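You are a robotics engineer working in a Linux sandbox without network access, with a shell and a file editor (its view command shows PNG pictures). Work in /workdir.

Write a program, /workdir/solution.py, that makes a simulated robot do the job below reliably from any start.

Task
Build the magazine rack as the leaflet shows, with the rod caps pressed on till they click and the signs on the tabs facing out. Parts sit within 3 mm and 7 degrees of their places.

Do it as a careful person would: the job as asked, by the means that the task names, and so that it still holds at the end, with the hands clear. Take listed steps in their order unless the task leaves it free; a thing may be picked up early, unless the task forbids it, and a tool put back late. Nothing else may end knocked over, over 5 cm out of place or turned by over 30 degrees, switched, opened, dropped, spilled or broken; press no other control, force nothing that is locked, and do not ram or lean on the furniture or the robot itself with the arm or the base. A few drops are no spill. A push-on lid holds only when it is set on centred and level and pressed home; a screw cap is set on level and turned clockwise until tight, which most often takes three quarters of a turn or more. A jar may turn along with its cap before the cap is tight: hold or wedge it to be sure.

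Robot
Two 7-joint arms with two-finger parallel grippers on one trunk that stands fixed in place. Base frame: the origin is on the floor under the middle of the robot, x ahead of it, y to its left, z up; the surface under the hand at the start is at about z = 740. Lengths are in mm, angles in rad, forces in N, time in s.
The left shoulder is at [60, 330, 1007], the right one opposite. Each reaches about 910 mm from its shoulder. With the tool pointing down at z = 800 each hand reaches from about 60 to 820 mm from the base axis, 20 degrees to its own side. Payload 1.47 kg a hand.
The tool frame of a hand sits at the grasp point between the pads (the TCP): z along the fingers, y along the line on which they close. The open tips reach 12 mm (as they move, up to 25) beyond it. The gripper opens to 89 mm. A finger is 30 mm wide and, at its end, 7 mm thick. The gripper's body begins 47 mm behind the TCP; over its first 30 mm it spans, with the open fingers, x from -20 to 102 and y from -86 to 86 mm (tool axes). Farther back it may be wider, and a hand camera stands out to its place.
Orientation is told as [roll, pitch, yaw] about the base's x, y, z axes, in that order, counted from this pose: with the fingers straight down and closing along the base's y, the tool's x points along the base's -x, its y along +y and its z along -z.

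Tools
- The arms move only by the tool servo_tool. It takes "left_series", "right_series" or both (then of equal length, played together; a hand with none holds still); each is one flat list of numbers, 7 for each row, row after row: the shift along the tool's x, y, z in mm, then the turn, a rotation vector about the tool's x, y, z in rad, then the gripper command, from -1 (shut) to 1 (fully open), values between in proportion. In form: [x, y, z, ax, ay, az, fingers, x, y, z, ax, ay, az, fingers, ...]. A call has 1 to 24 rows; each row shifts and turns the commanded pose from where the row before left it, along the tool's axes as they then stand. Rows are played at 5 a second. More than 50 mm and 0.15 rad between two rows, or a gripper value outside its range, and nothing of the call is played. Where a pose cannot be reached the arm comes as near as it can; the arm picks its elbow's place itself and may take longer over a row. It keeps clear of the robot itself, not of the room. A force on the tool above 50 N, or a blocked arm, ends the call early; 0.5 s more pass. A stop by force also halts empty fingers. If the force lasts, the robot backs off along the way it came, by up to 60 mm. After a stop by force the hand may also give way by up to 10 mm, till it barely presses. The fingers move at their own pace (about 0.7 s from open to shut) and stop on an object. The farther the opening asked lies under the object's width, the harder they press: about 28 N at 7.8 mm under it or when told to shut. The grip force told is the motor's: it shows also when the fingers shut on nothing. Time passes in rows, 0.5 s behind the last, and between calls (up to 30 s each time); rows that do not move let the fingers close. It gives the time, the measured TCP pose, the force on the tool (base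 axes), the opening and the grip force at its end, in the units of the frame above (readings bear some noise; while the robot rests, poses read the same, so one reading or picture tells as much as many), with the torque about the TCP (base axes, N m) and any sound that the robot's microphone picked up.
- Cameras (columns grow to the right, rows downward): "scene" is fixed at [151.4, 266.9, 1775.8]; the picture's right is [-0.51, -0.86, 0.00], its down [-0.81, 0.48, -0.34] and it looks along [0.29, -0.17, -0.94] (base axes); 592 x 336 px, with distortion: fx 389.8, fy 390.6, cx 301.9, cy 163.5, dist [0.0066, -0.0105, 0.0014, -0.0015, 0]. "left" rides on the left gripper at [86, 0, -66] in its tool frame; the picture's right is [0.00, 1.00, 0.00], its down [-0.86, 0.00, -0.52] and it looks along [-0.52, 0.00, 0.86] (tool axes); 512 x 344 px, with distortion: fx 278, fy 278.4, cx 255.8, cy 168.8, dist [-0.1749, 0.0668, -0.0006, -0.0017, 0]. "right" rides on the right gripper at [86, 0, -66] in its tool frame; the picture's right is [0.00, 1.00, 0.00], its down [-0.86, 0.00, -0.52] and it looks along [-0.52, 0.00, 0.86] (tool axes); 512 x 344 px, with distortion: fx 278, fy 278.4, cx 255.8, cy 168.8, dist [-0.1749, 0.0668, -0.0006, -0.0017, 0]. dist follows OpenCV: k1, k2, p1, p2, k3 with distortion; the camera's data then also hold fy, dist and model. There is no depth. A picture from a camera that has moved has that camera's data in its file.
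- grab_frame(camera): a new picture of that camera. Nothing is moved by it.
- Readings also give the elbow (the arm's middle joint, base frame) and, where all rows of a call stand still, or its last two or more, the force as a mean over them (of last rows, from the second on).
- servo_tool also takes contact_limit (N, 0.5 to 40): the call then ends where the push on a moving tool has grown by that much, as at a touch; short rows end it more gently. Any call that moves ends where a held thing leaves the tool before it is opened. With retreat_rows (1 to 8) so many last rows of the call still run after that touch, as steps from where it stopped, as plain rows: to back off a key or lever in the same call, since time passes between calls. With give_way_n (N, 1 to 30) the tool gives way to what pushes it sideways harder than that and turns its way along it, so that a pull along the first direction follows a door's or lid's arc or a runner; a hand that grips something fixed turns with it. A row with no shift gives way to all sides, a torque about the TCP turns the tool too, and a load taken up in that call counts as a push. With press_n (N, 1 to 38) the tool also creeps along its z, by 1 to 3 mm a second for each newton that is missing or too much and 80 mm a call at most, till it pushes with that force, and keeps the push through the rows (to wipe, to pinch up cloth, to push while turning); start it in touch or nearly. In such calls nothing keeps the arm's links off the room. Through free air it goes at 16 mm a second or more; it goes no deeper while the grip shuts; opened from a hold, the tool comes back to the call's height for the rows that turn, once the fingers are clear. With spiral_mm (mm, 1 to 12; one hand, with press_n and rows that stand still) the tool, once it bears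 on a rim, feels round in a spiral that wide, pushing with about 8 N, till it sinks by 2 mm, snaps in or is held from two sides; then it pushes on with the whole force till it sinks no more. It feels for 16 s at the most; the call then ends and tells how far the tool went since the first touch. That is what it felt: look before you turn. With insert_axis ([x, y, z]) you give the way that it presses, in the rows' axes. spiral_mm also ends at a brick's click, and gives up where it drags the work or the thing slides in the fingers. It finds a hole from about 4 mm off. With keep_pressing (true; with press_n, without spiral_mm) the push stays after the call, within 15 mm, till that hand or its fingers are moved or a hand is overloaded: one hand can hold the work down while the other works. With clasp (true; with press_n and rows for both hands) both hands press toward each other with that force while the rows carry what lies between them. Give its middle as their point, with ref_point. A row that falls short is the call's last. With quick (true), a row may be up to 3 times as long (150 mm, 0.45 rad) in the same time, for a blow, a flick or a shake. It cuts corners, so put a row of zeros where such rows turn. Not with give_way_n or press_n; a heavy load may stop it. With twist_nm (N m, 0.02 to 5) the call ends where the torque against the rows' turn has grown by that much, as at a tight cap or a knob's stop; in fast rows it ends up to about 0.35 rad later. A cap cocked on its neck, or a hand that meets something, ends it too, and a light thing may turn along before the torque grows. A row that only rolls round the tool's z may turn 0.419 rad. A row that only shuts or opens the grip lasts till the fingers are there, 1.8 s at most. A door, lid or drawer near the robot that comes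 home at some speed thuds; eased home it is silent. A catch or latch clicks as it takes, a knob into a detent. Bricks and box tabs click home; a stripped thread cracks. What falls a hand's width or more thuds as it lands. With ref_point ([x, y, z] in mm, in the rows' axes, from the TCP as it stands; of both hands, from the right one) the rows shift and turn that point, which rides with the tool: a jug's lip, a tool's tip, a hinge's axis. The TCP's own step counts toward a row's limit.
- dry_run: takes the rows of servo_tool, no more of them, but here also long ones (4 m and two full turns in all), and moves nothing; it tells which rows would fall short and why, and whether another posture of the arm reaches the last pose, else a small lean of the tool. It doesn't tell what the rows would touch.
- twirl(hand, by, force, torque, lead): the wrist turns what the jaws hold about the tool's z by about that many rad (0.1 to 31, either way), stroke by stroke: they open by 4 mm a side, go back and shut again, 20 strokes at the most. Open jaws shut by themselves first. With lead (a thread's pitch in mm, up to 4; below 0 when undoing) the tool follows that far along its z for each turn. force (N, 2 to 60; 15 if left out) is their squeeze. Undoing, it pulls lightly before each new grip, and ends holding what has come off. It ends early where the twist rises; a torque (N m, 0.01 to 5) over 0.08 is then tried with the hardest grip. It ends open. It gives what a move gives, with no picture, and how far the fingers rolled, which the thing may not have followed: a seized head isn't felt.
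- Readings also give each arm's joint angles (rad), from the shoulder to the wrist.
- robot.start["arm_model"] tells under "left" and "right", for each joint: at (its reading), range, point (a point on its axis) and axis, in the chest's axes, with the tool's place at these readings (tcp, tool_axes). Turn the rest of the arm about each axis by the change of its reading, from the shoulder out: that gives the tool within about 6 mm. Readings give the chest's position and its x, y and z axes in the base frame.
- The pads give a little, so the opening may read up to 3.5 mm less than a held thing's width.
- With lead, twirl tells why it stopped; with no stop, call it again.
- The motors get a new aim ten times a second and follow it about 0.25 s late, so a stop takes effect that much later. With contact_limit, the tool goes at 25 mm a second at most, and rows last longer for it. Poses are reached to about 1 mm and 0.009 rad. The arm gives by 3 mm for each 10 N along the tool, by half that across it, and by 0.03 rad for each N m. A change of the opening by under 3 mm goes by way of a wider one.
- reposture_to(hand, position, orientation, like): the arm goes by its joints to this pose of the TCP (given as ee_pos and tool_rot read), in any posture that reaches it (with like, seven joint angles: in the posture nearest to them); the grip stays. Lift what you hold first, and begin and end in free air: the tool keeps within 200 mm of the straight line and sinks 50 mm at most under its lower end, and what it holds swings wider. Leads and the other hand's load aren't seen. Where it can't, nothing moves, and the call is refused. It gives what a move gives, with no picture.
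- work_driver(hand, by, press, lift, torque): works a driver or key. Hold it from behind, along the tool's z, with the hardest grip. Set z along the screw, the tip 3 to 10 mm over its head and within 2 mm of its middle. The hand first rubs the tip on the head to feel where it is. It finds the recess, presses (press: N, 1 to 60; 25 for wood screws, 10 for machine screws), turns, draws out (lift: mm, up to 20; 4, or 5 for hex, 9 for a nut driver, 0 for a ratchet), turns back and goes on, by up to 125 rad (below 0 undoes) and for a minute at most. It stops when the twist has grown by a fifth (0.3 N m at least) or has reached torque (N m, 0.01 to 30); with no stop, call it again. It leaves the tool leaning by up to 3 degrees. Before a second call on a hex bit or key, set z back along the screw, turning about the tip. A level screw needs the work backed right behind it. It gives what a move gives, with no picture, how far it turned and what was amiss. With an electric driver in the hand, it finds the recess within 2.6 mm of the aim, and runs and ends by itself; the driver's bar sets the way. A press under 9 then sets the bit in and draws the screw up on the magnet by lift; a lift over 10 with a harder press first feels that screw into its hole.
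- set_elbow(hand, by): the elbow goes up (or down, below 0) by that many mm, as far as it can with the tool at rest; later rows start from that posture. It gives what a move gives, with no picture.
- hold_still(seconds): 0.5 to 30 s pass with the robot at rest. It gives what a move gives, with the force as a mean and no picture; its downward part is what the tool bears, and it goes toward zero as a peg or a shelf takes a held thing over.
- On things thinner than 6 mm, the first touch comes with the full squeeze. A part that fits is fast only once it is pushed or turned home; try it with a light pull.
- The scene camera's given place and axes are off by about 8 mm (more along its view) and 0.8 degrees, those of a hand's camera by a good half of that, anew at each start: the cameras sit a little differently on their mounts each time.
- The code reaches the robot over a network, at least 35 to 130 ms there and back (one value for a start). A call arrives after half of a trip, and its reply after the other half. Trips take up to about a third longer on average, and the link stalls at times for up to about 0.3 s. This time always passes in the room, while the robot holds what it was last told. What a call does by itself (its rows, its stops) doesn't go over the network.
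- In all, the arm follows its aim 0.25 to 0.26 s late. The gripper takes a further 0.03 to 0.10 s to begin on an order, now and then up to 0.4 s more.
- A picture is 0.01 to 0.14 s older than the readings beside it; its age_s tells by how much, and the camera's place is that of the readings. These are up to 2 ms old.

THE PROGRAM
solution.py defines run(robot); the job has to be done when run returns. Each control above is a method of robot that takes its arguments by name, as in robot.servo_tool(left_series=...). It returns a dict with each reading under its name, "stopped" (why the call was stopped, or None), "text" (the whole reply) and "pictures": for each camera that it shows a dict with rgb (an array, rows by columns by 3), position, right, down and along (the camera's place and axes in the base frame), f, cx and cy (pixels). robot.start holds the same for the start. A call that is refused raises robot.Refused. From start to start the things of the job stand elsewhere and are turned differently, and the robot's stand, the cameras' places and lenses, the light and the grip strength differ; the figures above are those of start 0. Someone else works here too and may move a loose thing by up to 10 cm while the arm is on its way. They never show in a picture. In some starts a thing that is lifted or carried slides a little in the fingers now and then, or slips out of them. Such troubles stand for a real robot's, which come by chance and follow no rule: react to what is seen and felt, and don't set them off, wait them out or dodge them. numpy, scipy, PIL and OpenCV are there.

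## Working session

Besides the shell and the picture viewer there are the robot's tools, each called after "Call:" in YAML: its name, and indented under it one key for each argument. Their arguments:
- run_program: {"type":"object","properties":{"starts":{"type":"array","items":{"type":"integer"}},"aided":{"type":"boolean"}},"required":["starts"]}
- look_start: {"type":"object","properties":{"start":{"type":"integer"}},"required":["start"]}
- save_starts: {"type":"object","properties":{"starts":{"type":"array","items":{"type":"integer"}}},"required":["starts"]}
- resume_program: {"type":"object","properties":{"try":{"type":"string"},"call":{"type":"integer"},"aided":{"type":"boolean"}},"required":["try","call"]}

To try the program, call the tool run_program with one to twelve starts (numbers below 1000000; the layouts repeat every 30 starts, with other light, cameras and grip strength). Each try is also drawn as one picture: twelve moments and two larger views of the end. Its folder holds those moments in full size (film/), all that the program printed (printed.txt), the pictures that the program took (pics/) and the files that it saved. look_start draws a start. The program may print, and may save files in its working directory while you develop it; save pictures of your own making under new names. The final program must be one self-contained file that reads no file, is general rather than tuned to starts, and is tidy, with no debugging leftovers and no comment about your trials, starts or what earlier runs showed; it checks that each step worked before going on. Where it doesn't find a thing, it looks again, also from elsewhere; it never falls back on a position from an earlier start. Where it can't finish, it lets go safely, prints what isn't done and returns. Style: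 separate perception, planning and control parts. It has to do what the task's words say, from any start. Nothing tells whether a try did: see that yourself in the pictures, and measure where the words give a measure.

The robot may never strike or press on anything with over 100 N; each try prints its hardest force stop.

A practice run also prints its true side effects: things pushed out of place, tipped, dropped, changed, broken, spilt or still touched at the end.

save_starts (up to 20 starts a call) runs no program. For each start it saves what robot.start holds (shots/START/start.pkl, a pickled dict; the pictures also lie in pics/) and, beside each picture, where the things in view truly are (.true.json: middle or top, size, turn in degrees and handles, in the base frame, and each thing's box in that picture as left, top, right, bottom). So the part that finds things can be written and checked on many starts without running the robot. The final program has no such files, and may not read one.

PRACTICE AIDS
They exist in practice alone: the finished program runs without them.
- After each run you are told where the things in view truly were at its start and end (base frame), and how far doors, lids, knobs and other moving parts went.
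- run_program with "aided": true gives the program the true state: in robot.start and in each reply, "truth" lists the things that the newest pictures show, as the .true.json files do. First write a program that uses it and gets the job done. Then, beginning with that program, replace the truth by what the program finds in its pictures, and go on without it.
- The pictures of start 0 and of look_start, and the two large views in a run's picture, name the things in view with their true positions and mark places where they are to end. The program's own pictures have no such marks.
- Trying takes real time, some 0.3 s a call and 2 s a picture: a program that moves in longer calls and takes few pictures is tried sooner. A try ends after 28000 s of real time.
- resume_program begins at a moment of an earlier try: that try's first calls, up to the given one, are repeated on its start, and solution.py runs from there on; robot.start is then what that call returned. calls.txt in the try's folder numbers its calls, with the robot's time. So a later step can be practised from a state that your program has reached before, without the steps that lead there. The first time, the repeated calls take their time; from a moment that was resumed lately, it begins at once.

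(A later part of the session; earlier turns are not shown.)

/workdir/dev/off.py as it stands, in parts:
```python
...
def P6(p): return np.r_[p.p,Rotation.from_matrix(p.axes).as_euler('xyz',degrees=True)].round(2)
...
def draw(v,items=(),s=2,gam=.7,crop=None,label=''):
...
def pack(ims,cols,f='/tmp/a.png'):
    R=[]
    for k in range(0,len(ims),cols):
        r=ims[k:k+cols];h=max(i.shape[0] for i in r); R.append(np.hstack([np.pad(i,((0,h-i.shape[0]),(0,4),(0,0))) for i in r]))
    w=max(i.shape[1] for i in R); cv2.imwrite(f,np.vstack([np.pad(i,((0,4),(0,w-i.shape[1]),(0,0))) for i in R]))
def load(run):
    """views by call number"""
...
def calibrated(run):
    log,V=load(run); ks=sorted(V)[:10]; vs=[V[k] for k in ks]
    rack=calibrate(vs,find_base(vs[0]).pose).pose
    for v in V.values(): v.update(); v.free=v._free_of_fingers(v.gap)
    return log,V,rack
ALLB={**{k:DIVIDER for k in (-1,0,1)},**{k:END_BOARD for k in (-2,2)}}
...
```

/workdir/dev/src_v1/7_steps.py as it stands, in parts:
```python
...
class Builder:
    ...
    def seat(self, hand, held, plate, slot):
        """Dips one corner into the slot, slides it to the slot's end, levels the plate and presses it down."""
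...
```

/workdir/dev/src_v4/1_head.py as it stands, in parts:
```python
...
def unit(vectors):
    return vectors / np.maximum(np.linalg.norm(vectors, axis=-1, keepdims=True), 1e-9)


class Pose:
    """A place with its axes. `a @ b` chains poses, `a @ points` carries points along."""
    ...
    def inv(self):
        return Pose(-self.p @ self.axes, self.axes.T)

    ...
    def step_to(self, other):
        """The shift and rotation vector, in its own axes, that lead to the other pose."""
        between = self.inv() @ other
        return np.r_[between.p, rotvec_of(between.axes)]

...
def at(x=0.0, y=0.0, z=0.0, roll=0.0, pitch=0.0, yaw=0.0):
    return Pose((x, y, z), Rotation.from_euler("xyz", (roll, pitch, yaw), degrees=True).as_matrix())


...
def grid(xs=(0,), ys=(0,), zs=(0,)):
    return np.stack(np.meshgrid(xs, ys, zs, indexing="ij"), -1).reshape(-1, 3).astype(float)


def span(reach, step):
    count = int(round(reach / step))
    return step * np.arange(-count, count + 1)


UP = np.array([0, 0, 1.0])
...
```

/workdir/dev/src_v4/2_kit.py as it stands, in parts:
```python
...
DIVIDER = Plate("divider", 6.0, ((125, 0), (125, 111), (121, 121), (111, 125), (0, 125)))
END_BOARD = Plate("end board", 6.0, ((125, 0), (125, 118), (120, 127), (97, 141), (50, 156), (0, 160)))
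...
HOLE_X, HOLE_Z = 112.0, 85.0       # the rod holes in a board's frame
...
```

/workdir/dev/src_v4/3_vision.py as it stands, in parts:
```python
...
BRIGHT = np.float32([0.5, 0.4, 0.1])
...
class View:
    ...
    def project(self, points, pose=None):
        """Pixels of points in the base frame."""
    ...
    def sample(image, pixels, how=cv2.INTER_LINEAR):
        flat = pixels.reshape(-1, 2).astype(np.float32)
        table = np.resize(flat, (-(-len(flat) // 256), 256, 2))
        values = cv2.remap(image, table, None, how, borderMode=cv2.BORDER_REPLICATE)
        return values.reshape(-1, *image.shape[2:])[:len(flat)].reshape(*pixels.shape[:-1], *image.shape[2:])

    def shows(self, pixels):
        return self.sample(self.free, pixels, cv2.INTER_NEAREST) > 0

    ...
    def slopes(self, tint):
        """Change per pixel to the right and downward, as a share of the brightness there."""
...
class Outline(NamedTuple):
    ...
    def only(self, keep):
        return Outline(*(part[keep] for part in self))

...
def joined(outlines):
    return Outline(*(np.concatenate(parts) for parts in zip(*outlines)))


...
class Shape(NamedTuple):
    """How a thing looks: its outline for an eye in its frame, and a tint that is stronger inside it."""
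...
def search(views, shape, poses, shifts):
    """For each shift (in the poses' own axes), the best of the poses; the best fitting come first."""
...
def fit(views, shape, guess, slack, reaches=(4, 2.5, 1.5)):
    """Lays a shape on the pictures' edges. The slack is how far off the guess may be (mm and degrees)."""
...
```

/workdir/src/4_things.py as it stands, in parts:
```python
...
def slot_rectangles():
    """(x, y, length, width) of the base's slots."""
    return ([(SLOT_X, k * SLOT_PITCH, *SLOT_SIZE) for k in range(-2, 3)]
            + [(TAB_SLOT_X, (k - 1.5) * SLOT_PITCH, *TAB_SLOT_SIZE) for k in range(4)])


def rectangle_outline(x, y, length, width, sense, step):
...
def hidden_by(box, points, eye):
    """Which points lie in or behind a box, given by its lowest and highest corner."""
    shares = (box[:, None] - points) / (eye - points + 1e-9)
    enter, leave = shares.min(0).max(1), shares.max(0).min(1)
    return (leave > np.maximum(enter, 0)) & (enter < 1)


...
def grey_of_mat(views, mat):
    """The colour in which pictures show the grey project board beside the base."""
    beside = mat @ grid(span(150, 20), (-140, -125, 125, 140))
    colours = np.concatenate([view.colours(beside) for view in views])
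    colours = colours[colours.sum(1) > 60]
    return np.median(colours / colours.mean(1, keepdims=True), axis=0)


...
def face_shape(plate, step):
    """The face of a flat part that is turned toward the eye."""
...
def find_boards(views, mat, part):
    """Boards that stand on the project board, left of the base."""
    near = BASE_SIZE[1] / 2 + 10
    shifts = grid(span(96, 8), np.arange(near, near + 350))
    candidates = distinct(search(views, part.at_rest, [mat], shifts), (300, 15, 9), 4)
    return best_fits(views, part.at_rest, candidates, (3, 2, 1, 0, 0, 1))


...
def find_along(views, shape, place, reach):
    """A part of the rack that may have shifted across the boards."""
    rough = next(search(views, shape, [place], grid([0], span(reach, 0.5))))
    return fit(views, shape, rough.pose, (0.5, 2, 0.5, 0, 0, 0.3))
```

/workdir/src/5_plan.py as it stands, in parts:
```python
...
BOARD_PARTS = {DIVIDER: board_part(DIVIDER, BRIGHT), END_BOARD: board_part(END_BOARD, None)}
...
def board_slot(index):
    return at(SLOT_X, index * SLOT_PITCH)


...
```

Call:
run_program:
  starts: [0,1,2,3,4,6,7,10]

```text
start 0: the program ran to its end; ended at 91 s after 68 calls; force stops 0; side effects: none; picture: runs/031_start0/film.png
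truly, at the start (base frame, mm): end board middle [465.0, 467.0, 829.0], turned -90.0 degrees; divider middle [465.0, 515.0, 811.0], turned -90.0 degrees; divider middle [465.0, 419.0, 811.0], turned -90.0 degrees; divider middle [465.0, 323.0, 811.0], turned -90.0 degrees; end board middle [465.0, 371.0, 829.0], turned -90.0 degrees; tie rod middle [515.0, -105.0, 767.0], turned 0.0 degrees; tie rod middle [585.0, -105.0, 767.0], turned 0.0 degrees; season tab middle [355.0, -131.0, 769.0], turned -90.0 degrees; season tab middle [355.0, -5.0, 769.0], turned -90.0 degrees; season tab middle [355.0, -194.0, 769.0], turned -90.0 degrees; season tab middle [355.0, -68.0, 769.0], turned -90.0 degrees; rod cap middle [440.0, -59.0, 760.0], turned -90.0 degrees; rod cap middle [440.0, -139.0, 760.0], turned -90.0 degrees; rack base middle [465.0, 160.0, 759.0], turned -90.0 degrees; rack project board middle [465.0, 160.0, 754.0], turned -90.0 degrees; rack leaflet middle [815.0, 245.0, 873.0], turned -100.0 degrees
truly, at the end (base frame, mm): end board middle [465.0, 467.0, 829.0], turned -90.0 degrees; divider middle [465.0, 515.0, 811.0], turned -90.0 degrees; divider middle [477.0, 260.0, 781.0], turned -90.0 degrees; divider middle [465.0, 327.0, 812.0], turned -90.0 degrees; end board middle [465.0, 371.0, 829.0], turned -90.0 degrees; tie rod middle [515.0, -105.0, 767.0], turned 0.0 degrees; tie rod middle [585.0, -105.0, 767.0], turned 0.0 degrees; season tab middle [355.0, -131.0, 769.0], turned -90.0 degrees; season tab middle [355.0, -5.0, 769.0], turned -90.0 degrees; season tab middle [355.0, -194.0, 769.0], turned -90.0 degrees; season tab middle [355.0, -68.0, 769.0], turned -90.0 degrees; rod cap middle [440.0, -59.0, 760.0], turned -90.0 degrees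; rod cap middle [440.0, -139.0, 760.0], turned -90.0 degrees; rack base middle [465.0, 160.0, 759.0], turned -90.0 degrees; rack project board middle [465.0, 160.0, 754.0], turned -90.0 degrees
Stopped at: divider 1, since surveyed.
Not done: divider 1, divider 2, divider 3, end board 1, end board 2

start 1: the program ran to its end; ended at 133 s after 92 calls; force stops 0; side effects: none; picture: runs/031_start1/film.png
truly, at the start (base frame, mm): end board middle [415.0, 517.0, 829.0], turned -90.0 degrees; divider middle [415.0, 565.0, 811.0], turned -90.0 degrees; divider middle [415.0, 469.0, 811.0], turned -90.0 degrees; divider middle [415.0, 373.0, 811.0], turned -90.0 degrees; end board middle [415.0, 421.0, 829.0], turned -90.0 degrees; tie rod middle [465.0, -55.0, 767.0], turned 0.0 degrees; tie rod middle [535.0, -55.0, 767.0], turned 0.0 degrees; season tab middle [305.0, -81.0, 769.0], turned -90.0 degrees; season tab middle [305.0, 45.0, 769.0], turned -90.0 degrees; season tab middle [305.0, -144.0, 769.0], turned -90.0 degrees; season tab middle [305.0, -18.0, 769.0], turned -90.0 degrees; rod cap middle [390.0, -9.0, 760.0], turned -90.0 degrees; rod cap middle [390.0, -89.0, 760.0], turned -90.0 degrees; rack base middle [415.0, 210.0, 759.0], turned -90.0 degrees; rack leaflet middle [762.0, 327.0, 873.0], turned -101.0 degrees; rack project board middle [415.0, 210.0, 754.0], turned -90.0 degrees
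truly, at the end (base frame, mm): end board middle [415.0, 517.0, 829.0], turned -90.0 degrees; divider middle [415.0, 565.0, 811.0], turned -90.0 degrees; divider middle [427.0, 252.0, 821.0], turned -90.0 degrees; divider middle [427.0, 206.0, 822.0], turned -90.0 degrees; end board middle [415.0, 421.0, 829.0], turned -90.0 degrees; tie rod middle [465.0, -55.0, 767.0], turned 0.0 degrees; tie rod middle [535.0, -55.0, 767.0], turned 0.0 degrees; season tab middle [305.0, -81.0, 769.0], turned -90.0 degrees; season tab middle [305.0, 45.0, 769.0], turned -90.0 degrees; season tab middle [305.0, -144.0, 769.0], turned -90.0 degrees; season tab middle [305.0, -18.0, 769.0], turned -90.0 degrees; rod cap middle [390.0, -9.0, 760.0], turned -90.0 degrees; rod cap middle [390.0, -89.0, 760.0], turned -90.0 degrees; rack base middle [415.0, 210.0, 759.0], turned -90.0 degrees; rack project board middle [415.0, 210.0, 754.0], turned -90.0 degrees
Stopped at: divider 2, since surveyed.
Not done: divider 2, divider 3, end board 1, end board 2

start 2: the program ran to its end; ended at 257 s after 176 calls; force stops 0; side effects: none; picture: runs/031_start2/film.png
truly, at the start (base frame, mm): end board middle [465.0, 417.0, 829.0], turned -90.0 degrees; divider middle [465.0, 465.0, 811.0], turned -90.0 degrees; divider middle [465.0, 369.0, 811.0], turned -90.0 degrees; divider middle [465.0, 273.0, 811.0], turned -90.0 degrees; end board middle [465.0, 321.0, 829.0], turned -90.0 degrees; tie rod middle [516.0, -155.0, 767.0], turned 0.0 degrees; tie rod middle [586.0, -155.0, 767.0], turned 0.0 degrees; season tab middle [355.0, -181.0, 769.0], turned -90.0 degrees; season tab middle [355.0, -55.0, 769.0], turned -90.0 degrees; season tab middle [355.0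, -244.0, 769.0], turned -90.0 degrees; season tab middle [355.0, -118.0, 769.0], turned -90.0 degrees; rod cap middle [440.0, -109.0, 760.0], turned -90.0 degrees; rod cap middle [440.0, -189.0, 760.0], turned -90.0 degrees; rack base middle [465.0, 110.0, 759.0], turned -90.0 degrees; rack project board middle [465.0, 110.0, 754.0], turned -90.0 degrees; rack leaflet middle [792.0, 68.0, 873.0], turned -87.0 degrees
truly, at the end (base frame, mm): end board middle [477.0, 166.0, 843.0], turned -90.0 degrees; divider middle [476.0, 68.0, 821.0], turned -90.0 degrees; divider middle [476.0, 110.0, 821.0], turned -90.0 degrees; divider middle [476.0, 148.0, 822.0], turned -90.0 degrees; end board middle [476.0, 26.0, 839.0], turned -90.0 degrees; tie rod middle [515.0, -155.0, 767.0], turned 0.0 degrees; tie rod middle [585.0, -155.0, 767.0], turned 0.0 degrees; season tab middle [355.0, -181.0, 769.0], turned -90.0 degrees; season tab middle [355.0, -55.0, 769.0], turned -90.0 degrees; season tab middle [355.0, -244.0, 769.0], turned -90.0 degrees; season tab middle [355.0, -118.0, 769.0], turned -90.0 degrees; rod cap middle [440.0, -109.0, 760.0], turned -90.0 degrees; rod cap middle [440.0, -189.0, 760.0], turned -90.0 degrees; rack base middle [465.0, 110.0, 759.0], turned -90.0 degrees; rack project board middle [465.0, 110.0, 754.0], turned -90.0 degrees
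Stopped at: end board 2, since surveyed.
Not done: end board 2

start 3: the program ran to its end; ended at 212 s after 144 calls; force stops 0; side effects: none; picture: runs/031_start3/film.png
truly, at the start (base frame, mm): end board middle [465.0, 367.0, 829.0], turned -90.0 degrees; divider middle [465.0, 415.0, 811.0], turned -90.0 degrees; divider middle [465.0, 319.0, 811.0], turned -90.0 degrees; divider middle [465.0, 223.0, 811.0], turned -90.0 degrees; end board middle [465.0, 271.0, 829.0], turned -90.0 degrees; tie rod middle [516.0, -205.0, 767.0], turned 0.0 degrees; tie rod middle [586.0, -205.0, 767.0], turned 0.0 degrees; season tab middle [355.0, -231.0, 769.0], turned -90.0 degrees; season tab middle [355.0, -105.0, 769.0], turned -90.0 degrees; season tab middle [355.0, -294.0, 769.0], turned -90.0 degrees; season tab middle [355.0, -168.0, 769.0], turned -90.0 degrees; rod cap middle [440.0, -159.0, 760.0], turned -90.0 degrees; rod cap middle [440.0, -239.0, 760.0], turned -90.0 degrees; rack base middle [465.0, 60.0, 759.0], turned -90.0 degrees; rack project board middle [465.0, 60.0, 754.0], turned -90.0 degrees; rack leaflet middle [784.0, 187.0, 873.0], turned -93.0 degrees
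truly, at the end (base frame, mm): end board middle [465.0, 367.0, 829.0], turned -90.0 degrees; divider middle [477.0, 18.0, 821.0], turned -90.0 degrees; divider middle [476.0, 102.0, 821.0], turned -90.0 degrees; divider middle [476.0, 60.0, 821.0], turned -90.0 degrees; end board middle [478.0, -112.0, 782.0], turned -175.0 degrees; tie rod middle [515.0, -205.0, 767.0], turned 0.0 degrees; tie rod middle [585.0, -205.0, 767.0], turned 2.0 degrees; season tab middle [355.0, -231.0, 769.0], turned -90.0 degrees; season tab middle [354.0, -107.0, 769.0], turned -90.0 degrees; season tab middle [355.0, -294.0, 769.0], turned -90.0 degrees; season tab middle [355.0, -168.0, 769.0], turned -90.0 degrees; rod cap middle [440.0, -159.0, 760.0], turned -90.0 degrees; rod cap middle [440.0, -239.0, 760.0], turned -90.0 degrees; rack base middle [465.0, 60.0, 759.0], turned -90.0 degrees; rack project board middle [465.0, 60.0, 754.0], turned -90.0 degrees
Stopped at: end board 1, since surveyed.
Not done: end board 1, end board 2

start 4: the program ran to its end; ended at 79 s after 60 calls; force stops 0; side effects: none; picture: runs/031_start4/film.png
truly, at the start (base frame, mm): end board middle [465.0, 317.0, 829.0], turned -90.0 degrees; divider middle [465.0, 365.0, 811.0], turned -90.0 degrees; divider middle [465.0, 269.0, 811.0], turned -90.0 degrees; divider middle [465.0, 173.0, 811.0], turned -90.0 degrees; end board middle [465.0, 221.0, 829.0], turned -90.0 degrees; tie rod middle [516.0, -255.0, 767.0], turned 0.0 degrees; tie rod middle [586.0, -255.0, 767.0], turned 0.0 degrees; season tab middle [355.0, -281.0, 769.0], turned -90.0 degrees; season tab middle [355.0, -155.0, 769.0], turned -90.0 degrees; season tab middle [355.0, -344.0,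 769.0], turned -90.0 degrees; season tab middle [355.0, -218.0, 769.0], turned -90.0 degrees; rod cap middle [440.0, -209.0, 760.0], turned -90.0 degrees; rod cap middle [440.0, -289.0, 760.0], turned -90.0 degrees; rack base middle [465.0, 10.0, 759.0], turned -90.0 degrees; rack project board middle [465.0, 10.0, 754.0], turned -90.0 degrees
truly, at the end (base frame, mm): end board middle [465.0, 317.0, 829.0], turned -90.0 degrees; divider middle [465.0, 365.0, 811.0], turned -90.0 degrees; divider middle [459.0, 269.0, 811.0], turned -90.0 degrees; divider middle [465.0, 173.0, 811.0], turned -90.0 degrees; end board middle [465.0, 221.0, 829.0], turned -90.0 degrees; tie rod middle [516.0, -255.0, 767.0], turned 0.0 degrees; tie rod middle [586.0, -255.0, 767.0], turned 0.0 degrees; season tab middle [355.0, -281.0, 769.0], turned -90.0 degrees; season tab middle [355.0, -155.0, 769.0], turned -90.0 degrees; season tab middle [355.0, -344.0, 769.0], turned -90.0 degrees; season tab middle [355.0, -218.0, 769.0], turned -90.0 degrees; rod cap middle [440.0, -209.0, 760.0], turned -90.0 degrees; rod cap middle [440.0, -289.0, 760.0], turned -90.0 degrees; rack base middle [465.0, 10.0, 759.0], turned -90.0 degrees; rack project board middle [465.0, 10.0, 754.0], turned -90.0 degrees
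Stopped at: divider 1, since the left hand did not get through: out of reach.
Not done: divider 1, divider 2, divider 3, end board 1, end board 2

start 6: the program ran to its end; ended at 129 s after 91 calls; force stops 0; side effects: none; picture: runs/031_start6/film.png
truly, at the start (base frame, mm): end board middle [415.0, 467.0, 829.0], turned -90.0 degrees; divider middle [415.0, 515.0, 811.0], turned -90.0 degrees; divider middle [415.0, 419.0, 811.0], turned -90.0 degrees; divider middle [415.0, 323.0, 811.0], turned -90.0 degrees; end board middle [415.0, 371.0, 829.0], turned -90.0 degrees; tie rod middle [466.0, -105.0, 767.0], turned 0.0 degrees; tie rod middle [536.0, -105.0, 767.0], turned 0.0 degrees; season tab middle [305.0, -131.0, 769.0], turned -90.0 degrees; season tab middle [305.0, -5.0, 769.0], turned -90.0 degrees; season tab middle [305.0, -194.0, 769.0], turned -90.0 degrees; season tab middle [305.0, -68.0, 769.0], turned -90.0 degrees; rod cap middle [390.0, -59.0, 760.0], turned -90.0 degrees; rod cap middle [390.0, -139.0, 760.0], turned -90.0 degrees; rack base middle [415.0, 160.0, 759.0], turned -90.0 degrees; rack project board middle [415.0, 160.0, 754.0], turned -90.0 degrees; rack leaflet middle [757.0, 113.0, 873.0], turned -101.0 degrees
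truly, at the end (base frame, mm): end board middle [415.0, 467.0, 829.0], turned -90.0 degrees; divider middle [421.0, 403.0, 823.0], turned -90.0 degrees; divider middle [415.0, 423.0, 812.0], turned -90.0 degrees; divider middle [427.0, 202.0, 821.0], turned -90.0 degrees; end board middle [415.0, 371.0, 829.0], turned -90.0 degrees; tie rod middle [466.0, -105.0, 767.0], turned 0.0 degrees; tie rod middle [536.0, -105.0, 767.0], turned 0.0 degrees; season tab middle [305.0, -131.0, 769.0], turned -90.0 degrees; season tab middle [305.0, -5.0, 769.0], turned -90.0 degrees; season tab middle [305.0, -194.0, 769.0], turned -90.0 degrees; season tab middle [305.0, -68.0, 769.0], turned -90.0 degrees; rod cap middle [390.0, -59.0, 760.0], turned -90.0 degrees; rod cap middle [390.0, -139.0, 760.0], turned -90.0 degrees; rack base middle [415.0, 160.0, 759.0], turned -90.0 degrees; rack project board middle [415.0, 160.0, 754.0], turned -90.0 degrees
Stopped at: divider 2, since surveyed.
Not done: divider 2, divider 3, end board 1, end board 2

start 7: the program ran to its end; ended at 134 s after 89 calls; force stops 0; side effects: none; picture: runs/031_start7/film.png
truly, at the start (base frame, mm): end board middle [415.0, 367.0, 829.0], turned -90.0 degrees; divider middle [415.0, 415.0, 811.0], turned -90.0 degrees; divider middle [415.0, 319.0, 811.0], turned -90.0 degrees; divider middle [415.0, 223.0, 811.0], turned -90.0 degrees; end board middle [415.0, 271.0, 829.0], turned -90.0 degrees; tie rod middle [466.0, -205.0, 767.0], turned 0.0 degrees; tie rod middle [536.0, -205.0, 767.0], turned 0.0 degrees; season tab middle [305.0, -231.0, 769.0], turned -90.0 degrees; season tab middle [305.0, -105.0, 769.0], turned -90.0 degrees; season tab middle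 [305.0, -294.0, 769.0], turned -90.0 degrees; season tab middle [305.0, -168.0, 769.0], turned -90.0 degrees; rod cap middle [390.0, -159.0, 760.0], turned -90.0 degrees; rod cap middle [390.0, -239.0, 760.0], turned -90.0 degrees; rack base middle [415.0, 60.0, 759.0], turned -90.0 degrees; rack project board middle [415.0, 60.0, 754.0], turned -90.0 degrees; rack leaflet middle [744.0, 147.0, 873.0], turned -90.0 degrees
truly, at the end (base frame, mm): end board middle [415.0, 367.0, 829.0], turned -90.0 degrees; divider middle [415.0, 415.0, 811.0], turned -90.0 degrees; divider middle [427.0, 144.0, 821.0], turned -90.0 degrees; divider middle [427.0, 102.0, 821.0], turned -90.0 degrees; end board middle [415.0, 271.0, 829.0], turned -90.0 degrees; tie rod middle [466.0, -205.0, 767.0], turned 0.0 degrees; tie rod middle [536.0, -205.0, 767.0], turned 0.0 degrees; season tab middle [305.0, -231.0, 769.0], turned -90.0 degrees; season tab middle [305.0, -105.0, 769.0], turned -90.0 degrees; season tab middle [305.0, -294.0, 769.0], turned -90.0 degrees; season tab middle [305.0, -168.0, 769.0], turned -90.0 degrees; rod cap middle [390.0, -159.0, 760.0], turned -90.0 degrees; rod cap middle [390.0, -239.0, 760.0], turned -90.0 degrees; rack base middle [415.0, 60.0, 759.0], turned -90.0 degrees; rack project board middle [415.0, 60.0, 754.0], turned -90.0 degrees
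Stopped at: divider 2, since surveyed.
Not done: divider 2, divider 3, end board 1, end board 2

start 10: the program ran to its end; ended at 254 s after 174 calls; force stops 0; side effects: none; picture: runs/031_start10/film.png
truly, at the start (base frame, mm): end board middle [515.0, 367.0, 829.0], turned -90.0 degrees; divider middle [515.0, 415.0, 811.0], turned -90.0 degrees; divider middle [515.0, 319.0, 811.0], turned -90.0 degrees; divider middle [515.0, 223.0, 811.0], turned -90.0 degrees; end board middle [515.0, 271.0, 829.0], turned -90.0 degrees; tie rod middle [566.0, -205.0, 767.0], turned 0.0 degrees; tie rod middle [636.0, -205.0, 767.0], turned 0.0 degrees; season tab middle [405.0, -231.0, 769.0], turned -90.0 degrees; season tab middle [405.0, -105.0, 769.0], turned -90.0 degrees; season tab middle [405.0, -294.0, 769.0], turned -90.0 degrees; season tab middle [405.0, -168.0, 769.0], turned -90.0 degrees; rod cap middle [490.0, -159.0, 760.0], turned -90.0 degrees; rod cap middle [490.0, -239.0, 760.0], turned -90.0 degrees; rack base middle [515.0, 60.0, 759.0], turned -90.0 degrees; rack project board middle [515.0, 60.0, 754.0], turned -90.0 degrees
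truly, at the end (base frame, mm): end board middle [527.0, -24.0, 839.0], turned -90.0 degrees; divider middle [527.0, 18.0, 821.0], turned -90.0 degrees; divider middle [527.0, 103.0, 821.0], turned -90.0 degrees; divider middle [527.0, 60.0, 821.0], turned -90.0 degrees; end board middle [528.0, 133.0, 849.0], turned -90.0 degrees; tie rod middle [566.0, -205.0, 767.0], turned 0.0 degrees; tie rod middle [636.0, -205.0, 767.0], turned 0.0 degrees; season tab middle [405.0, -231.0, 769.0], turned -90.0 degrees; season tab middle [405.0, -105.0, 769.0], turned -90.0 degrees; season tab middle [405.0, -294.0, 769.0], turned -90.0 degrees; season tab middle [405.0, -168.0, 769.0], turned -90.0 degrees; rod cap middle [490.0, -159.0, 760.0], turned -90.0 degrees; rod cap middle [490.0, -239.0, 760.0], turned -90.0 degrees; rack base middle [515.0, 60.0, 759.0], turned -90.0 degrees; rack project board middle [515.0, 60.0, 754.0], turned -90.0 degrees
Stopped at: end board 2, since the left hand did not get through: out of reach.
Not done: end board 2
```

```bash
cd /workdir && grep -h "DROP" runs/031_*/notes.txt | grep -v PLAN; cat > /tmp/v.py <<'E'
exec(open('dev/off.py').read())
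ims=[]
for s,sel in ((0,(1,3,4)),(2,(1,2,3)),(3,(3,5,6)),(6,(0,1,3))):
    log,V=load(f'031_start{s}')
    ks=sorted(V)[-7:]
    ims+=[draw(V[ks[i]],[],s=1,label=f'{s}:{i}') for i in sel]
pack(ims,3)
E
python3 /tmp/v.py
```

```text
[47] DROP divider [481.4  201.58 775.52  -0.29  -2.55   0.21]
[71] DROP divider [430.6  210.8  785.48  -0.    -2.4    0.03]
[154] DROP end board [528.11 133.51 767.96   0.23  -0.1    0.21]
[155] DROP end board [479.68 196.36 783.72   0.23  -2.34   0.02]
[123] DROP end board [481.06 -22.77 780.29   0.29  -2.45   0.02]
[40] DROP divider [464.49 268.8  823.59   0.     0.15  -0.21]
[71] DROP divider [419.53 380.4  923.85   0.    -0.     0.02]
[69] DROP divider [426.14 144.36 922.16   0.11   0.     0.02]
```

View /tmp/a.png

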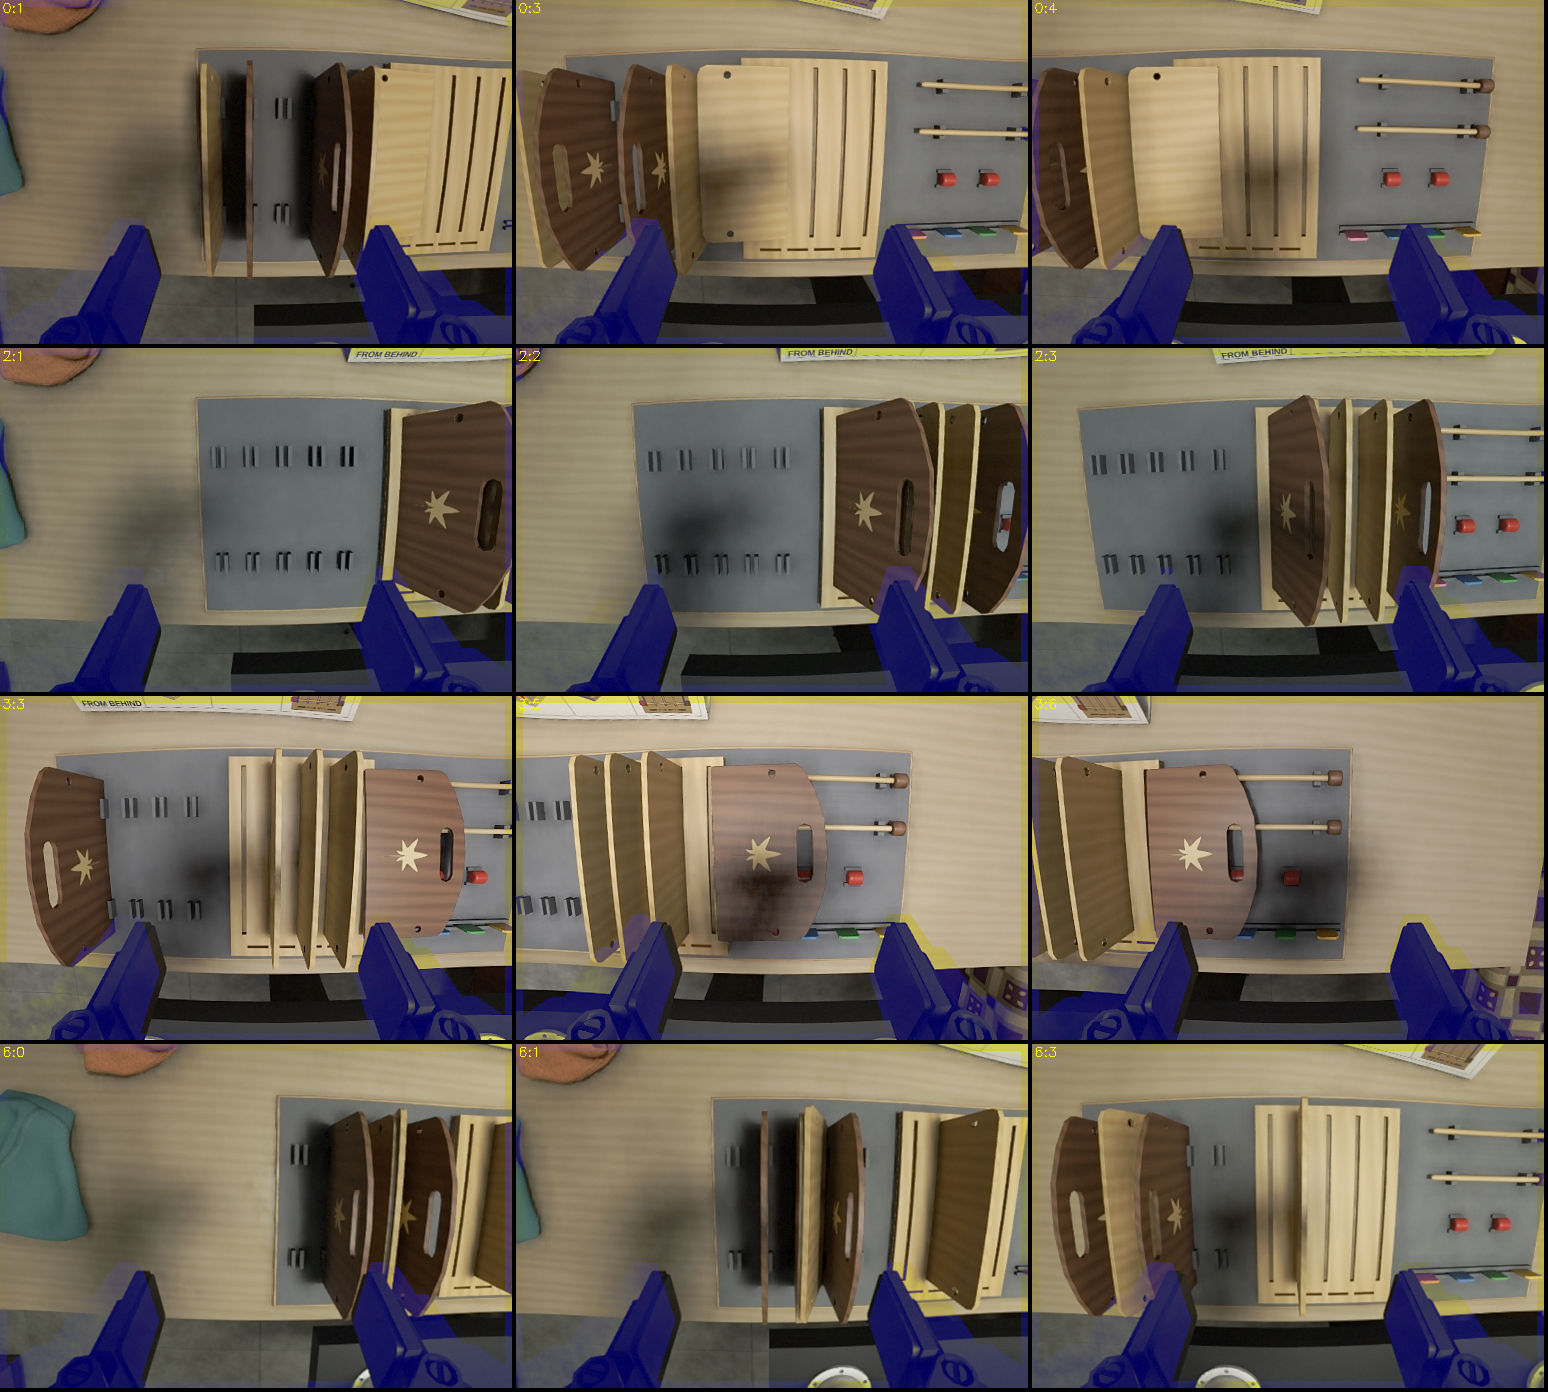

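```bash
cd /workdir && cat > /tmp/h.py <<'E'
def hot_spots(views, heats, frame, ranges, count):
    points = frame @ grid(*ranges)
    seen = [view.sample(heat * view.free, view.project(points)) for view, heat in zip(views, heats)]
    heat = np.sort(seen, axis=0)[-3:].prod(0)
    volume = heat.reshape([len(values) for values in ranges])
    peaks = np.flatnonzero((volume == ndimage.maximum_filter(volume, 7)) & (volume > 0))
    return points[peaks[np.argsort(-heat[peaks])[:count]]]

def hole_heat(view):
    level = np.log(view.rgb @ BRIGHT + 10)
    xx, xy, yy = (ndimage.gaussian_filter(level, 2.2, order) for order in ((2, 0), (1, 1), (0, 2)))
    roundness = np.sqrt(np.maximum(xx * yy - xy * xy - 0.1 * (xx + yy) ** 2, 0))
    wood = cv2.blur(np.float32(view.rgb[..., 0] > 1.25 * view.rgb[..., 2]), (17, 17)) > 0.6
    return np.float32(wood * roundness / (roundness + 0.008))

def boards_by_holes(views, mat, plate):
    holes = hot_spots(views, [hole_heat(view) for view in views], mat, (span(200, 2.5), np.arange(-420, 480, 2.5), np.arange(3, 135, 4)), 80)
    shape = face_shape(plate, 12)
    found=[]
    pairs=[(a,b) for k,a in enumerate(holes) for b in holes[:k] if abs(np.linalg.norm(a-b)-2*HOLE_X)<4 and abs(a[2]-b[2])<30]
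    print(len(holes),len(pairs))
    for a,b in pairs:
        along=unit(b-a); across=unit(np.cross(UP,along))
        axis=Pose((a+b)/2,np.array([along,across,np.cross(along,across)]).T)
        poses=[axis@at(roll=roll)@at(z=-HOLE_Z) for roll in span(110,4)]
        poses=[p for p in poses if -8<(mat.inv()@p).p[2]<50]
        if poses:
            found.append(next(search(views,shape,poses,grid([0],[-3,0,3]))))
    found.sort(key=lambda f:-f.quality)
    return holes,[(r.quality,fit(views,face_shape(plate,6),r.pose,(3,3,3,4,2,2))) for r in found[:8]]
E
cat > /tmp/v.py <<'E'
exec(open('dev/off.py').read()); exec(open('/tmp/h.py').read())
ims=[]
for s,plate,sel in ((0,DIVIDER,3),(2,END_BOARD,2),(3,END_BOARD,5),(6,DIVIDER,3),(10,END_BOARD,2),(7,DIVIDER,2)):
    log,V,rack=calibrated(f'031_start{s}'); mat=rack@at(z=-20)
    g=grey_of_mat([V[k] for k in sorted(V)[:6]],mat)
    lost=[int(l[1:l.index(']')]) for l in open(f'runs/031_start{s}/notes.txt') if 'LOST' in l][0]
    vs=[V[k] for k in sorted(V) if k>lost]
    for v in vs: v.rgb/=g
    t=time.time(); holes,F=boards_by_holes(vs,mat,plate); print(s,round(time.time()-t,1))
    for r,f in sorted(F,key=lambda f:-f[1].quality)[:5]: print('  ',P6(rack.inv()@f.pose),round(r,2),round(f.quality,2))
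    best=max(F,key=lambda f:f[1].quality)[1]
    im=draw(vs[sel],[(face_shape(plate,6),best.pose)],s=1,label=s)
    for k,u in enumerate(vs[sel].project(holes)): cv2.circle(im,tuple(int(x) for x in u),5,(0,0,255) if k<20 else (255,128,0),1)
    ims.append(im)
pack(ims,3)
E
python3 /tmp/v.py
```

```text
80 22
0 6.3
   [ 12.    38.03   1.53 -81.25   0.23   0.07] 0.51 0.74
   [ 12.29 -86.33  -1.44 -37.3    0.52  -0.3 ] 0.36 0.47
   [   8.8  -103.04   -1.97  -42.68    0.08   -0.01] 0.35 0.47
   [  7.87 -83.47   1.71 -46.52   1.76  -1.45] 0.37 0.35
   [-151.08   55.68   -5.46  -32.83    3.82  -90.25] 0.31 0.34
80 21
2 4.5
   [12.5  85.86 -0.69 21.6  -0.01  0.03] 0.46 0.62
   [-258.84   20.76   21.24 -108.94   -3.16  -87.32] 0.26 0.29
   [ 26.68  49.15  25.4  -28.66   8.23 171.96] 0.26 0.24
   [  4.16 -74.11  -2.65  -0.77  -6.38 175.95] 0.29 0.24
   [26.73 41.95 23.84 19.14 -4.9  -4.54] 0.25 0.18
80 30
3 5.6
   [  9.76 -91.21  17.31  90.66   3.85   2.11] 0.38 0.61
   [-157.28  197.56  -10.79  -33.05    8.37  -94.35] 0.23 0.39
   [-153.08  189.21   -5.14  -31.85    1.79  -89.95] 0.27 0.33
   [-182.77  -72.56   -6.06  -77.01   -5.19  -86.98] 0.3 0.31
   [ 18.77  76.26  -8.11  -8.69   5.91 174.75] 0.37 0.27
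80 30
6 6.3
   [   8.23 -102.46   -2.1    42.29   -0.33  179.96] 0.34 0.45
   [   9.38 -102.18   -2.07   42.32   -0.25  179.95] 0.35 0.42
   [11.74 36.27 -4.05 39.4  -2.38 -0.5 ] 0.42 0.33
   [   8.62   38.28   -7.59  -38.9     0.4  -178.88] 0.44 0.32
   [12.79 40.59 -5.41 28.06  3.01 -2.01] 0.4 0.31
80 19
10 3.7
   [ 28.36  55.21  23.1  -43.36   6.41 171.81] 0.3 0.26
   [ 14.88  85.35  12.38  -4.7   -1.79 173.81] 0.38 0.26
   [ 10.02 -63.93  12.95   0.8  -11.16 172.81] 0.28 0.26
   [ 18.32 -44.22  27.15 -44.27   4.11   0.06] 0.29 0.24
   [ 22.67  92.41  17.5  -36.13   3.01 166.41] 0.32 0.21
80 24
7 5.9
   [-159.34  191.77   30.12   31.51    5.76   93.53] 0.38 0.78
   [   9.12 -102.97   -2.07  -45.42   -0.05   -0.01] 0.34 0.54
   [  9.45 -77.67  -1.71 -48.8    0.02   0.07] 0.32 0.49
   [   9.36 -103.     -1.94  -42.78    0.11   -0.  ] 0.34 0.48
   [150.79  95.54  27.97  25.05  -1.28 -90.4 ] 0.34 0.4
```

View /tmp/a.png

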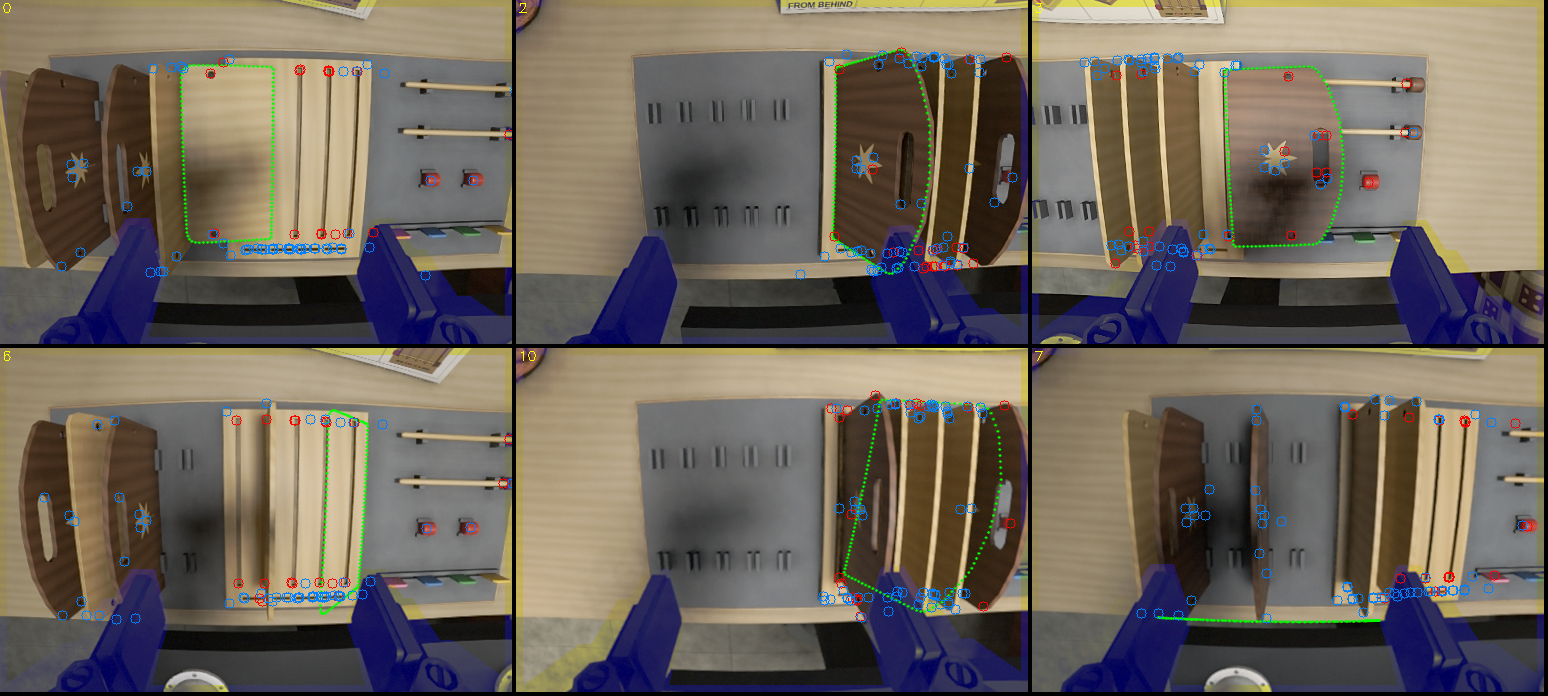

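```bash
cd /workdir && cat > /tmp/h.py <<'E'
def edge_volume(views, frame, ranges):
    points = frame @ grid(*ranges)
    total = count = 0
    for view in views:
        pixels = view.project(points)
        right, down = view.slopes(None)
        along = unit(np.subtract(*view.project(frame @ grid((-100, 100), [(frame.inv() @ view.pose.p)[1]]))))
        strength = np.maximum(np.linalg.norm(right * along[1] - down * along[0], axis=-1) - np.linalg.norm(right * along[0] + down * along[1], axis=-1), 0)
        shown = view.shows(pixels)
        total, count = total + shown * view.sample(np.float32(strength / (strength + 0.06)), pixels), count + shown
    return (total / np.maximum(count, 3)).reshape([len(values) for values in ranges])

def unhidden(shape, pose, standing):
    def outline(eye):
        whole = shape.outline(eye)
        hidden = np.zeros(len(whole.points), bool)
        for plate, place in standing:
            box = np.array([(-plate.length / 2, -3, 0), (plate.length / 2, 3, plate.height * .9)])
            there = place.inv() @ pose
            hidden |= hidden_by(box, there @ whole.points, there @ eye)
        return whole.only(~hidden)
    return Shape(outline, shape.tint)

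from scipy.spatial import cKDTree
def stray_boards(views, rack, plate, standing, x0=6):
    cell=2.0
    xs, ys, zs = x0+span(90, 15), np.arange(-560, 620, cell), np.arange(-40, 210, cell)
    volume = edge_volume(views, rack, (xs, ys, zs))
    volume = ndimage.maximum_filter(volume, (1, 3, 3))
    known = np.concatenate([rack @ BASE_SHAPE_FINE, *(place @ face_shape(other, 2).outline(np.array([0,s,0])).points for other, place in standing for s in (-1,1))])
    fresh = np.where(cKDTree(rack.inv()@known).query(grid(xs, ys, zs), distance_upper_bound=3.5)[0].reshape(volume.shape) < 9, 0, volume)
    top = np.interp(np.abs(xs-x0), *np.array(plate.half_outline[:0:-1]).T)
    rows, cols = np.arange(90, len(ys) - 90), np.arange(9, 34)
    turns = [at(roll=roll, yaw=yaw) for roll in span(100, 1.5) for yaw in span(20, 1)]
    scores = np.zeros((len(turns), len(rows), len(cols)), np.float32)
    for score, turn in zip(scores, turns):
        for source, weight, heights in ((fresh, 2, top), (volume, 1, 0 * top)):
            for k, (_, dy, dz) in enumerate(np.round(turn @ np.c_[xs-x0, 0 * xs, heights] / cell).astype(int)):
                lo=cols[0]+dz
                if lo<0: 
                    score[:,-lo:] += weight * source[k, rows[0] + dy:rows[-1] + dy + 1, 0:cols[-1] + dz + 1]
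                else: score += weight * source[k, rows[0] + dy:rows[-1] + dy + 1, lo:cols[-1] + dz + 1]
    scores = scores.reshape(-1, 41, len(rows), len(cols))/(3*len(xs))
    best = scores.max((1,3))
    peaks = np.argwhere(best == ndimage.maximum_filter(best, (5,7)))
    peaks = peaks[np.argsort(-best[tuple(peaks.T)])][:14]
    out=[]
    for r,y in peaks:
        w,z=np.unravel_index(scores[r,:,y].argmax(),scores[r,:,y].shape)
        pose=rack@at(x0,ys[rows[y]],zs[cols[z]])@turns[r*41+w]
        shape=unhidden(face_shape(plate,6),pose,standing)
        rough=next(search(views,shape,[pose],grid(span(50,1.5),[-2,0,2])))
        out.append((best[r,y],fit(views,unhidden(face_shape(plate,6),rough.pose,standing),rough.pose,(3,3,3,3,2,2))))
    return out
BASE_SHAPE_FINE=joined([rectangle_outline(0,0,300,210,1,(2,2)),*(rectangle_outline(*slot,-1,(2,5)) for slot in slot_rectangles())]).points
E
cat > /tmp/v.py <<'E'
exec(open('dev/off.py').read()); exec(open('/tmp/h.py').read())
def note(*a): pass
ims=[]
for s,plate,sel,nb in ((0,DIVIDER,3,0),(2,END_BOARD,2,4),(3,END_BOARD,5,3),(6,DIVIDER,3,1),(10,END_BOARD,2,4),(7,DIVIDER,2,1),(1,DIVIDER,3,1),(4,DIVIDER,2,0)):
    log,V,rack=calibrated(f'031_start{s}'); mat=rack@at(z=-20)
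    lost=[int(l[1:l.index(']')]) for l in open(f'runs/031_start{s}/notes.txt') if 'LOST' in l][0]
    vs=[V[k] for k in sorted(V) if k>lost]
    t=time.time()
    standing=[]
    for i in (1,0,-1,-2,2)[:nb]:
        p=ALLB[i]; seat=rack@board_slot(i)@at(z=-10); f=find_along(vs,BOARD_PARTS[p].at_rest,seat,19); l=seat.step_to(f.pose)[1]
        standing.append((p,seat@at(roll=-np.degrees(l/p.height)))); print('   rack',i,round(l,1),round(f.quality,2))
    for p in (DIVIDER,END_BOARD):
        for f in find_boards(vs[:3],mat,BOARD_PARTS[p]): standing.append((p,f.pose)); print('   fork',p.name,P6(rack.inv()@f.pose),round(f.quality,2))
    t1=time.time()
    F=stray_boards(vs,rack,plate,standing); print(s,round(t1-t,1),round(time.time()-t1,1))
    for r,f in sorted(F,key=lambda f:-f[1].quality)[:4]: print('  ',P6(rack.inv()@f.pose),round(float(r),2),round(f.quality,2), 'top' if r==F[0][0] else '')
    best=max(F,key=lambda f:f[1].quality)[1]
    ims.append(draw(vs[sel],[(face_shape(plate,6),best.pose)],s=1,label=s))
pack(ims,3)
E
python3 /tmp/v.py
```

```text
   fork divider [  0.17 354.83 -20.55  -0.     0.    -0.02] 0.97
   fork divider [  0.58 170.67 -19.53  -0.    -0.     0.04] 0.72
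   fork end board [  0.37 211.   -19.62   0.     0.    -0.04] 0.92
   fork end board [ -0.06 306.82 -20.24   0.    -0.    -0.04] 0.86
0 1.2 7.2
   [  0.82 209.28 -14.37  17.81   0.07  -0.02] 0.73 0.7 
   [23.85 37.47  1.5  91.75  0.1   0.03] 0.72 0.68 
   [  0.98 189.66 -18.64   8.68   0.06  -0.01] 0.71 0.66 
   [ 12.41 -44.03  -1.76 -29.35   0.13  -0.07] 0.7 0.57 
   rack 1 5.7 0.17
   rack 0 0.3 0.8
   rack -1 0.4 0.81
   rack -2 0.1 0.74
2 1.5 6.9
   [12.63 85.57 -0.77 23.64  0.06  0.03] 0.72 0.76 top
   [ -4.2  102.82  -2.22  43.09   0.07   0.01] 0.69 0.56 
   [ 12.63 103.27  -2.61  55.78  -0.01   0.04] 0.62 0.54 
   [  9.81 -99.76  -8.34  -5.79  -1.06   0.1 ] 0.62 0.53 
   rack 1 -0.2 0.82
   rack 0 0.1 0.83
   rack -1 -0.1 0.8
   fork end board [ -1.85 306.72 -19.3   -0.    -0.     0.03] 0.86
3 0.9 7.2
   [24.87 79.33 -3.84 90.2   0.57 -0.25] 0.65 0.61 
   [ 24.29 -79.62  -3.14 -90.93   0.17  -0.01] 0.67 0.6 
   [ 19.3  102.66  -2.12  43.12   0.03   0.03] 0.64 0.56 
   [ -0.27 307.06 -19.78  -1.91  -0.26   0.1 ] 0.64 0.54 
   rack 1 -0.2 0.62
   fork end board [  0.16 210.86 -19.73   0.     0.     0.05] 0.88
   fork end board [ -1.82 306.74 -19.44  -0.    -0.     0.07] 0.84Traceback (most recent call last):
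  File "/tmp/v.py", line 16, in <module>
    F=stray_boards(vs,rack,plate,standing); print(s,round(t1-t,1),round(time.time()-t1,1))
  File "<string>", line 52, in stray_boards
  File "<string>", line 346, in search
  File "<string>", line 335, in edge_strength
  File "<string>", line 335, in <genexpr>
  File "<string>", line 241, in sample
cv2.error: OpenCV(4.12.0) /io/opencv/modules/imgproc/src/imgwarp.cpp:1703: error: (-215:Assertion failed) !_map1.empty() in function 'remap'
```

```bash
cd /workdir && mkdir -p dev/src_v5 && cp src/*.py dev/src_v5/ && cat dev/kin.py | head -40; grep -n "cKDTree\|KDTree" src/*.py | head -2
```

```text
import numpy as np, pickle
from scipy.spatial.transform import Rotation as Rot
from scipy.optimize import least_squares
R0=np.diag([-1.,1.,-1.])
def rpy(r=0,p=0,y=0): return Rot.from_euler('xyz',[r,p,y]).as_matrix()@R0
def deg(r=0,p=0,y=0): return rpy(*np.radians([r,p,y]))
class Kin:
    def __init__(s,start,h):
        m=start['arm_model'][h]; c=np.array(start['chest position'])
        s.q0=np.array(m['at']); s.rng=np.array(m['range']); s.pt=np.array(m['point'])+c
        s.ax=np.array(m['axis']); s.ax/=np.linalg.norm(s.ax,axis=1)[:,None]
        s.tcp=np.array(m['tcp'])+c; s.R=Rot.from_matrix(np.array(m['tool_axes']).T).as_matrix()
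    def fk(s,q):
        R=np.eye(3);t=np.zeros(3);P=[];A=[]
        for i in range(7):
            P.append(R@s.pt[i]+t);A.append(R@s.ax[i])
            Q=Rot.from_rotvec(s.ax[i]*(q[i]-s.q0[i])).as_matrix()
            t=t+R@(s.pt[i]-Q@s.pt[i]);R=R@Q
        return R@s.tcp+t,R@s.R,np.array(P),np.array(A)
    def ik(s,p,R,q,w=1.):
        def f(q):
            a,b,P,A=s.fk(q)
            return np.r_[a-p,300*Rot.from_matrix(b@R.T).as_rotvec(),w*0.01*(1400-P[3,2]),w*20*np.maximum(0,np.maximum(q-s.rng[:,1],s.rng[:,0]-q)+0.3)]
        r=least_squares(f,np.clip(q,s.rng[:,0]+.01,s.rng[:,1]-.01),bounds=(s.rng[:,0],s.rng[:,1]))
        return r.x,np.linalg.norm(r.fun[:6]),s.fk(r.x)[2]
if __name__=='__main__':
    np.set_printoptions(precision=2,suppress=True,linewidth=200)
    st=pickle.load(open('shots/0/start.pkl','rb'))
    K={h:Kin(st,h) for h in ('left','right')}
    for s in range(1,30,3):
        d=pickle.load(open(f'shots/{s}/start.pkl','rb'))
        for h in K: print(s,h,K[h].fk(d[h+'_joint angles'])[0]-d[h+'_ee_pos'],d[h+'_joint angles'],d[h+'_elbow'])
    def best(h,p,R):
        o=[]
        for j7 in (-2.5,0,2.5):
          for j1 in (-.8,0,.8):
            q,e,P=K[h].ik(np.array(p,float),R,np.array([j1,-.2,0,1.5,0,1.4,j7]))
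            o.append((round(e/3),-P[3,2],q,P))
        o.sort(key=lambda x:x[:2]); return f'err {o[0][0]*3} q {o[0][2]} elbow {o[0][3][3].round()} wrist {o[0][3][4].round()}'
    for B in ([415,210],[465,10],[515,160],[415,60]):
```

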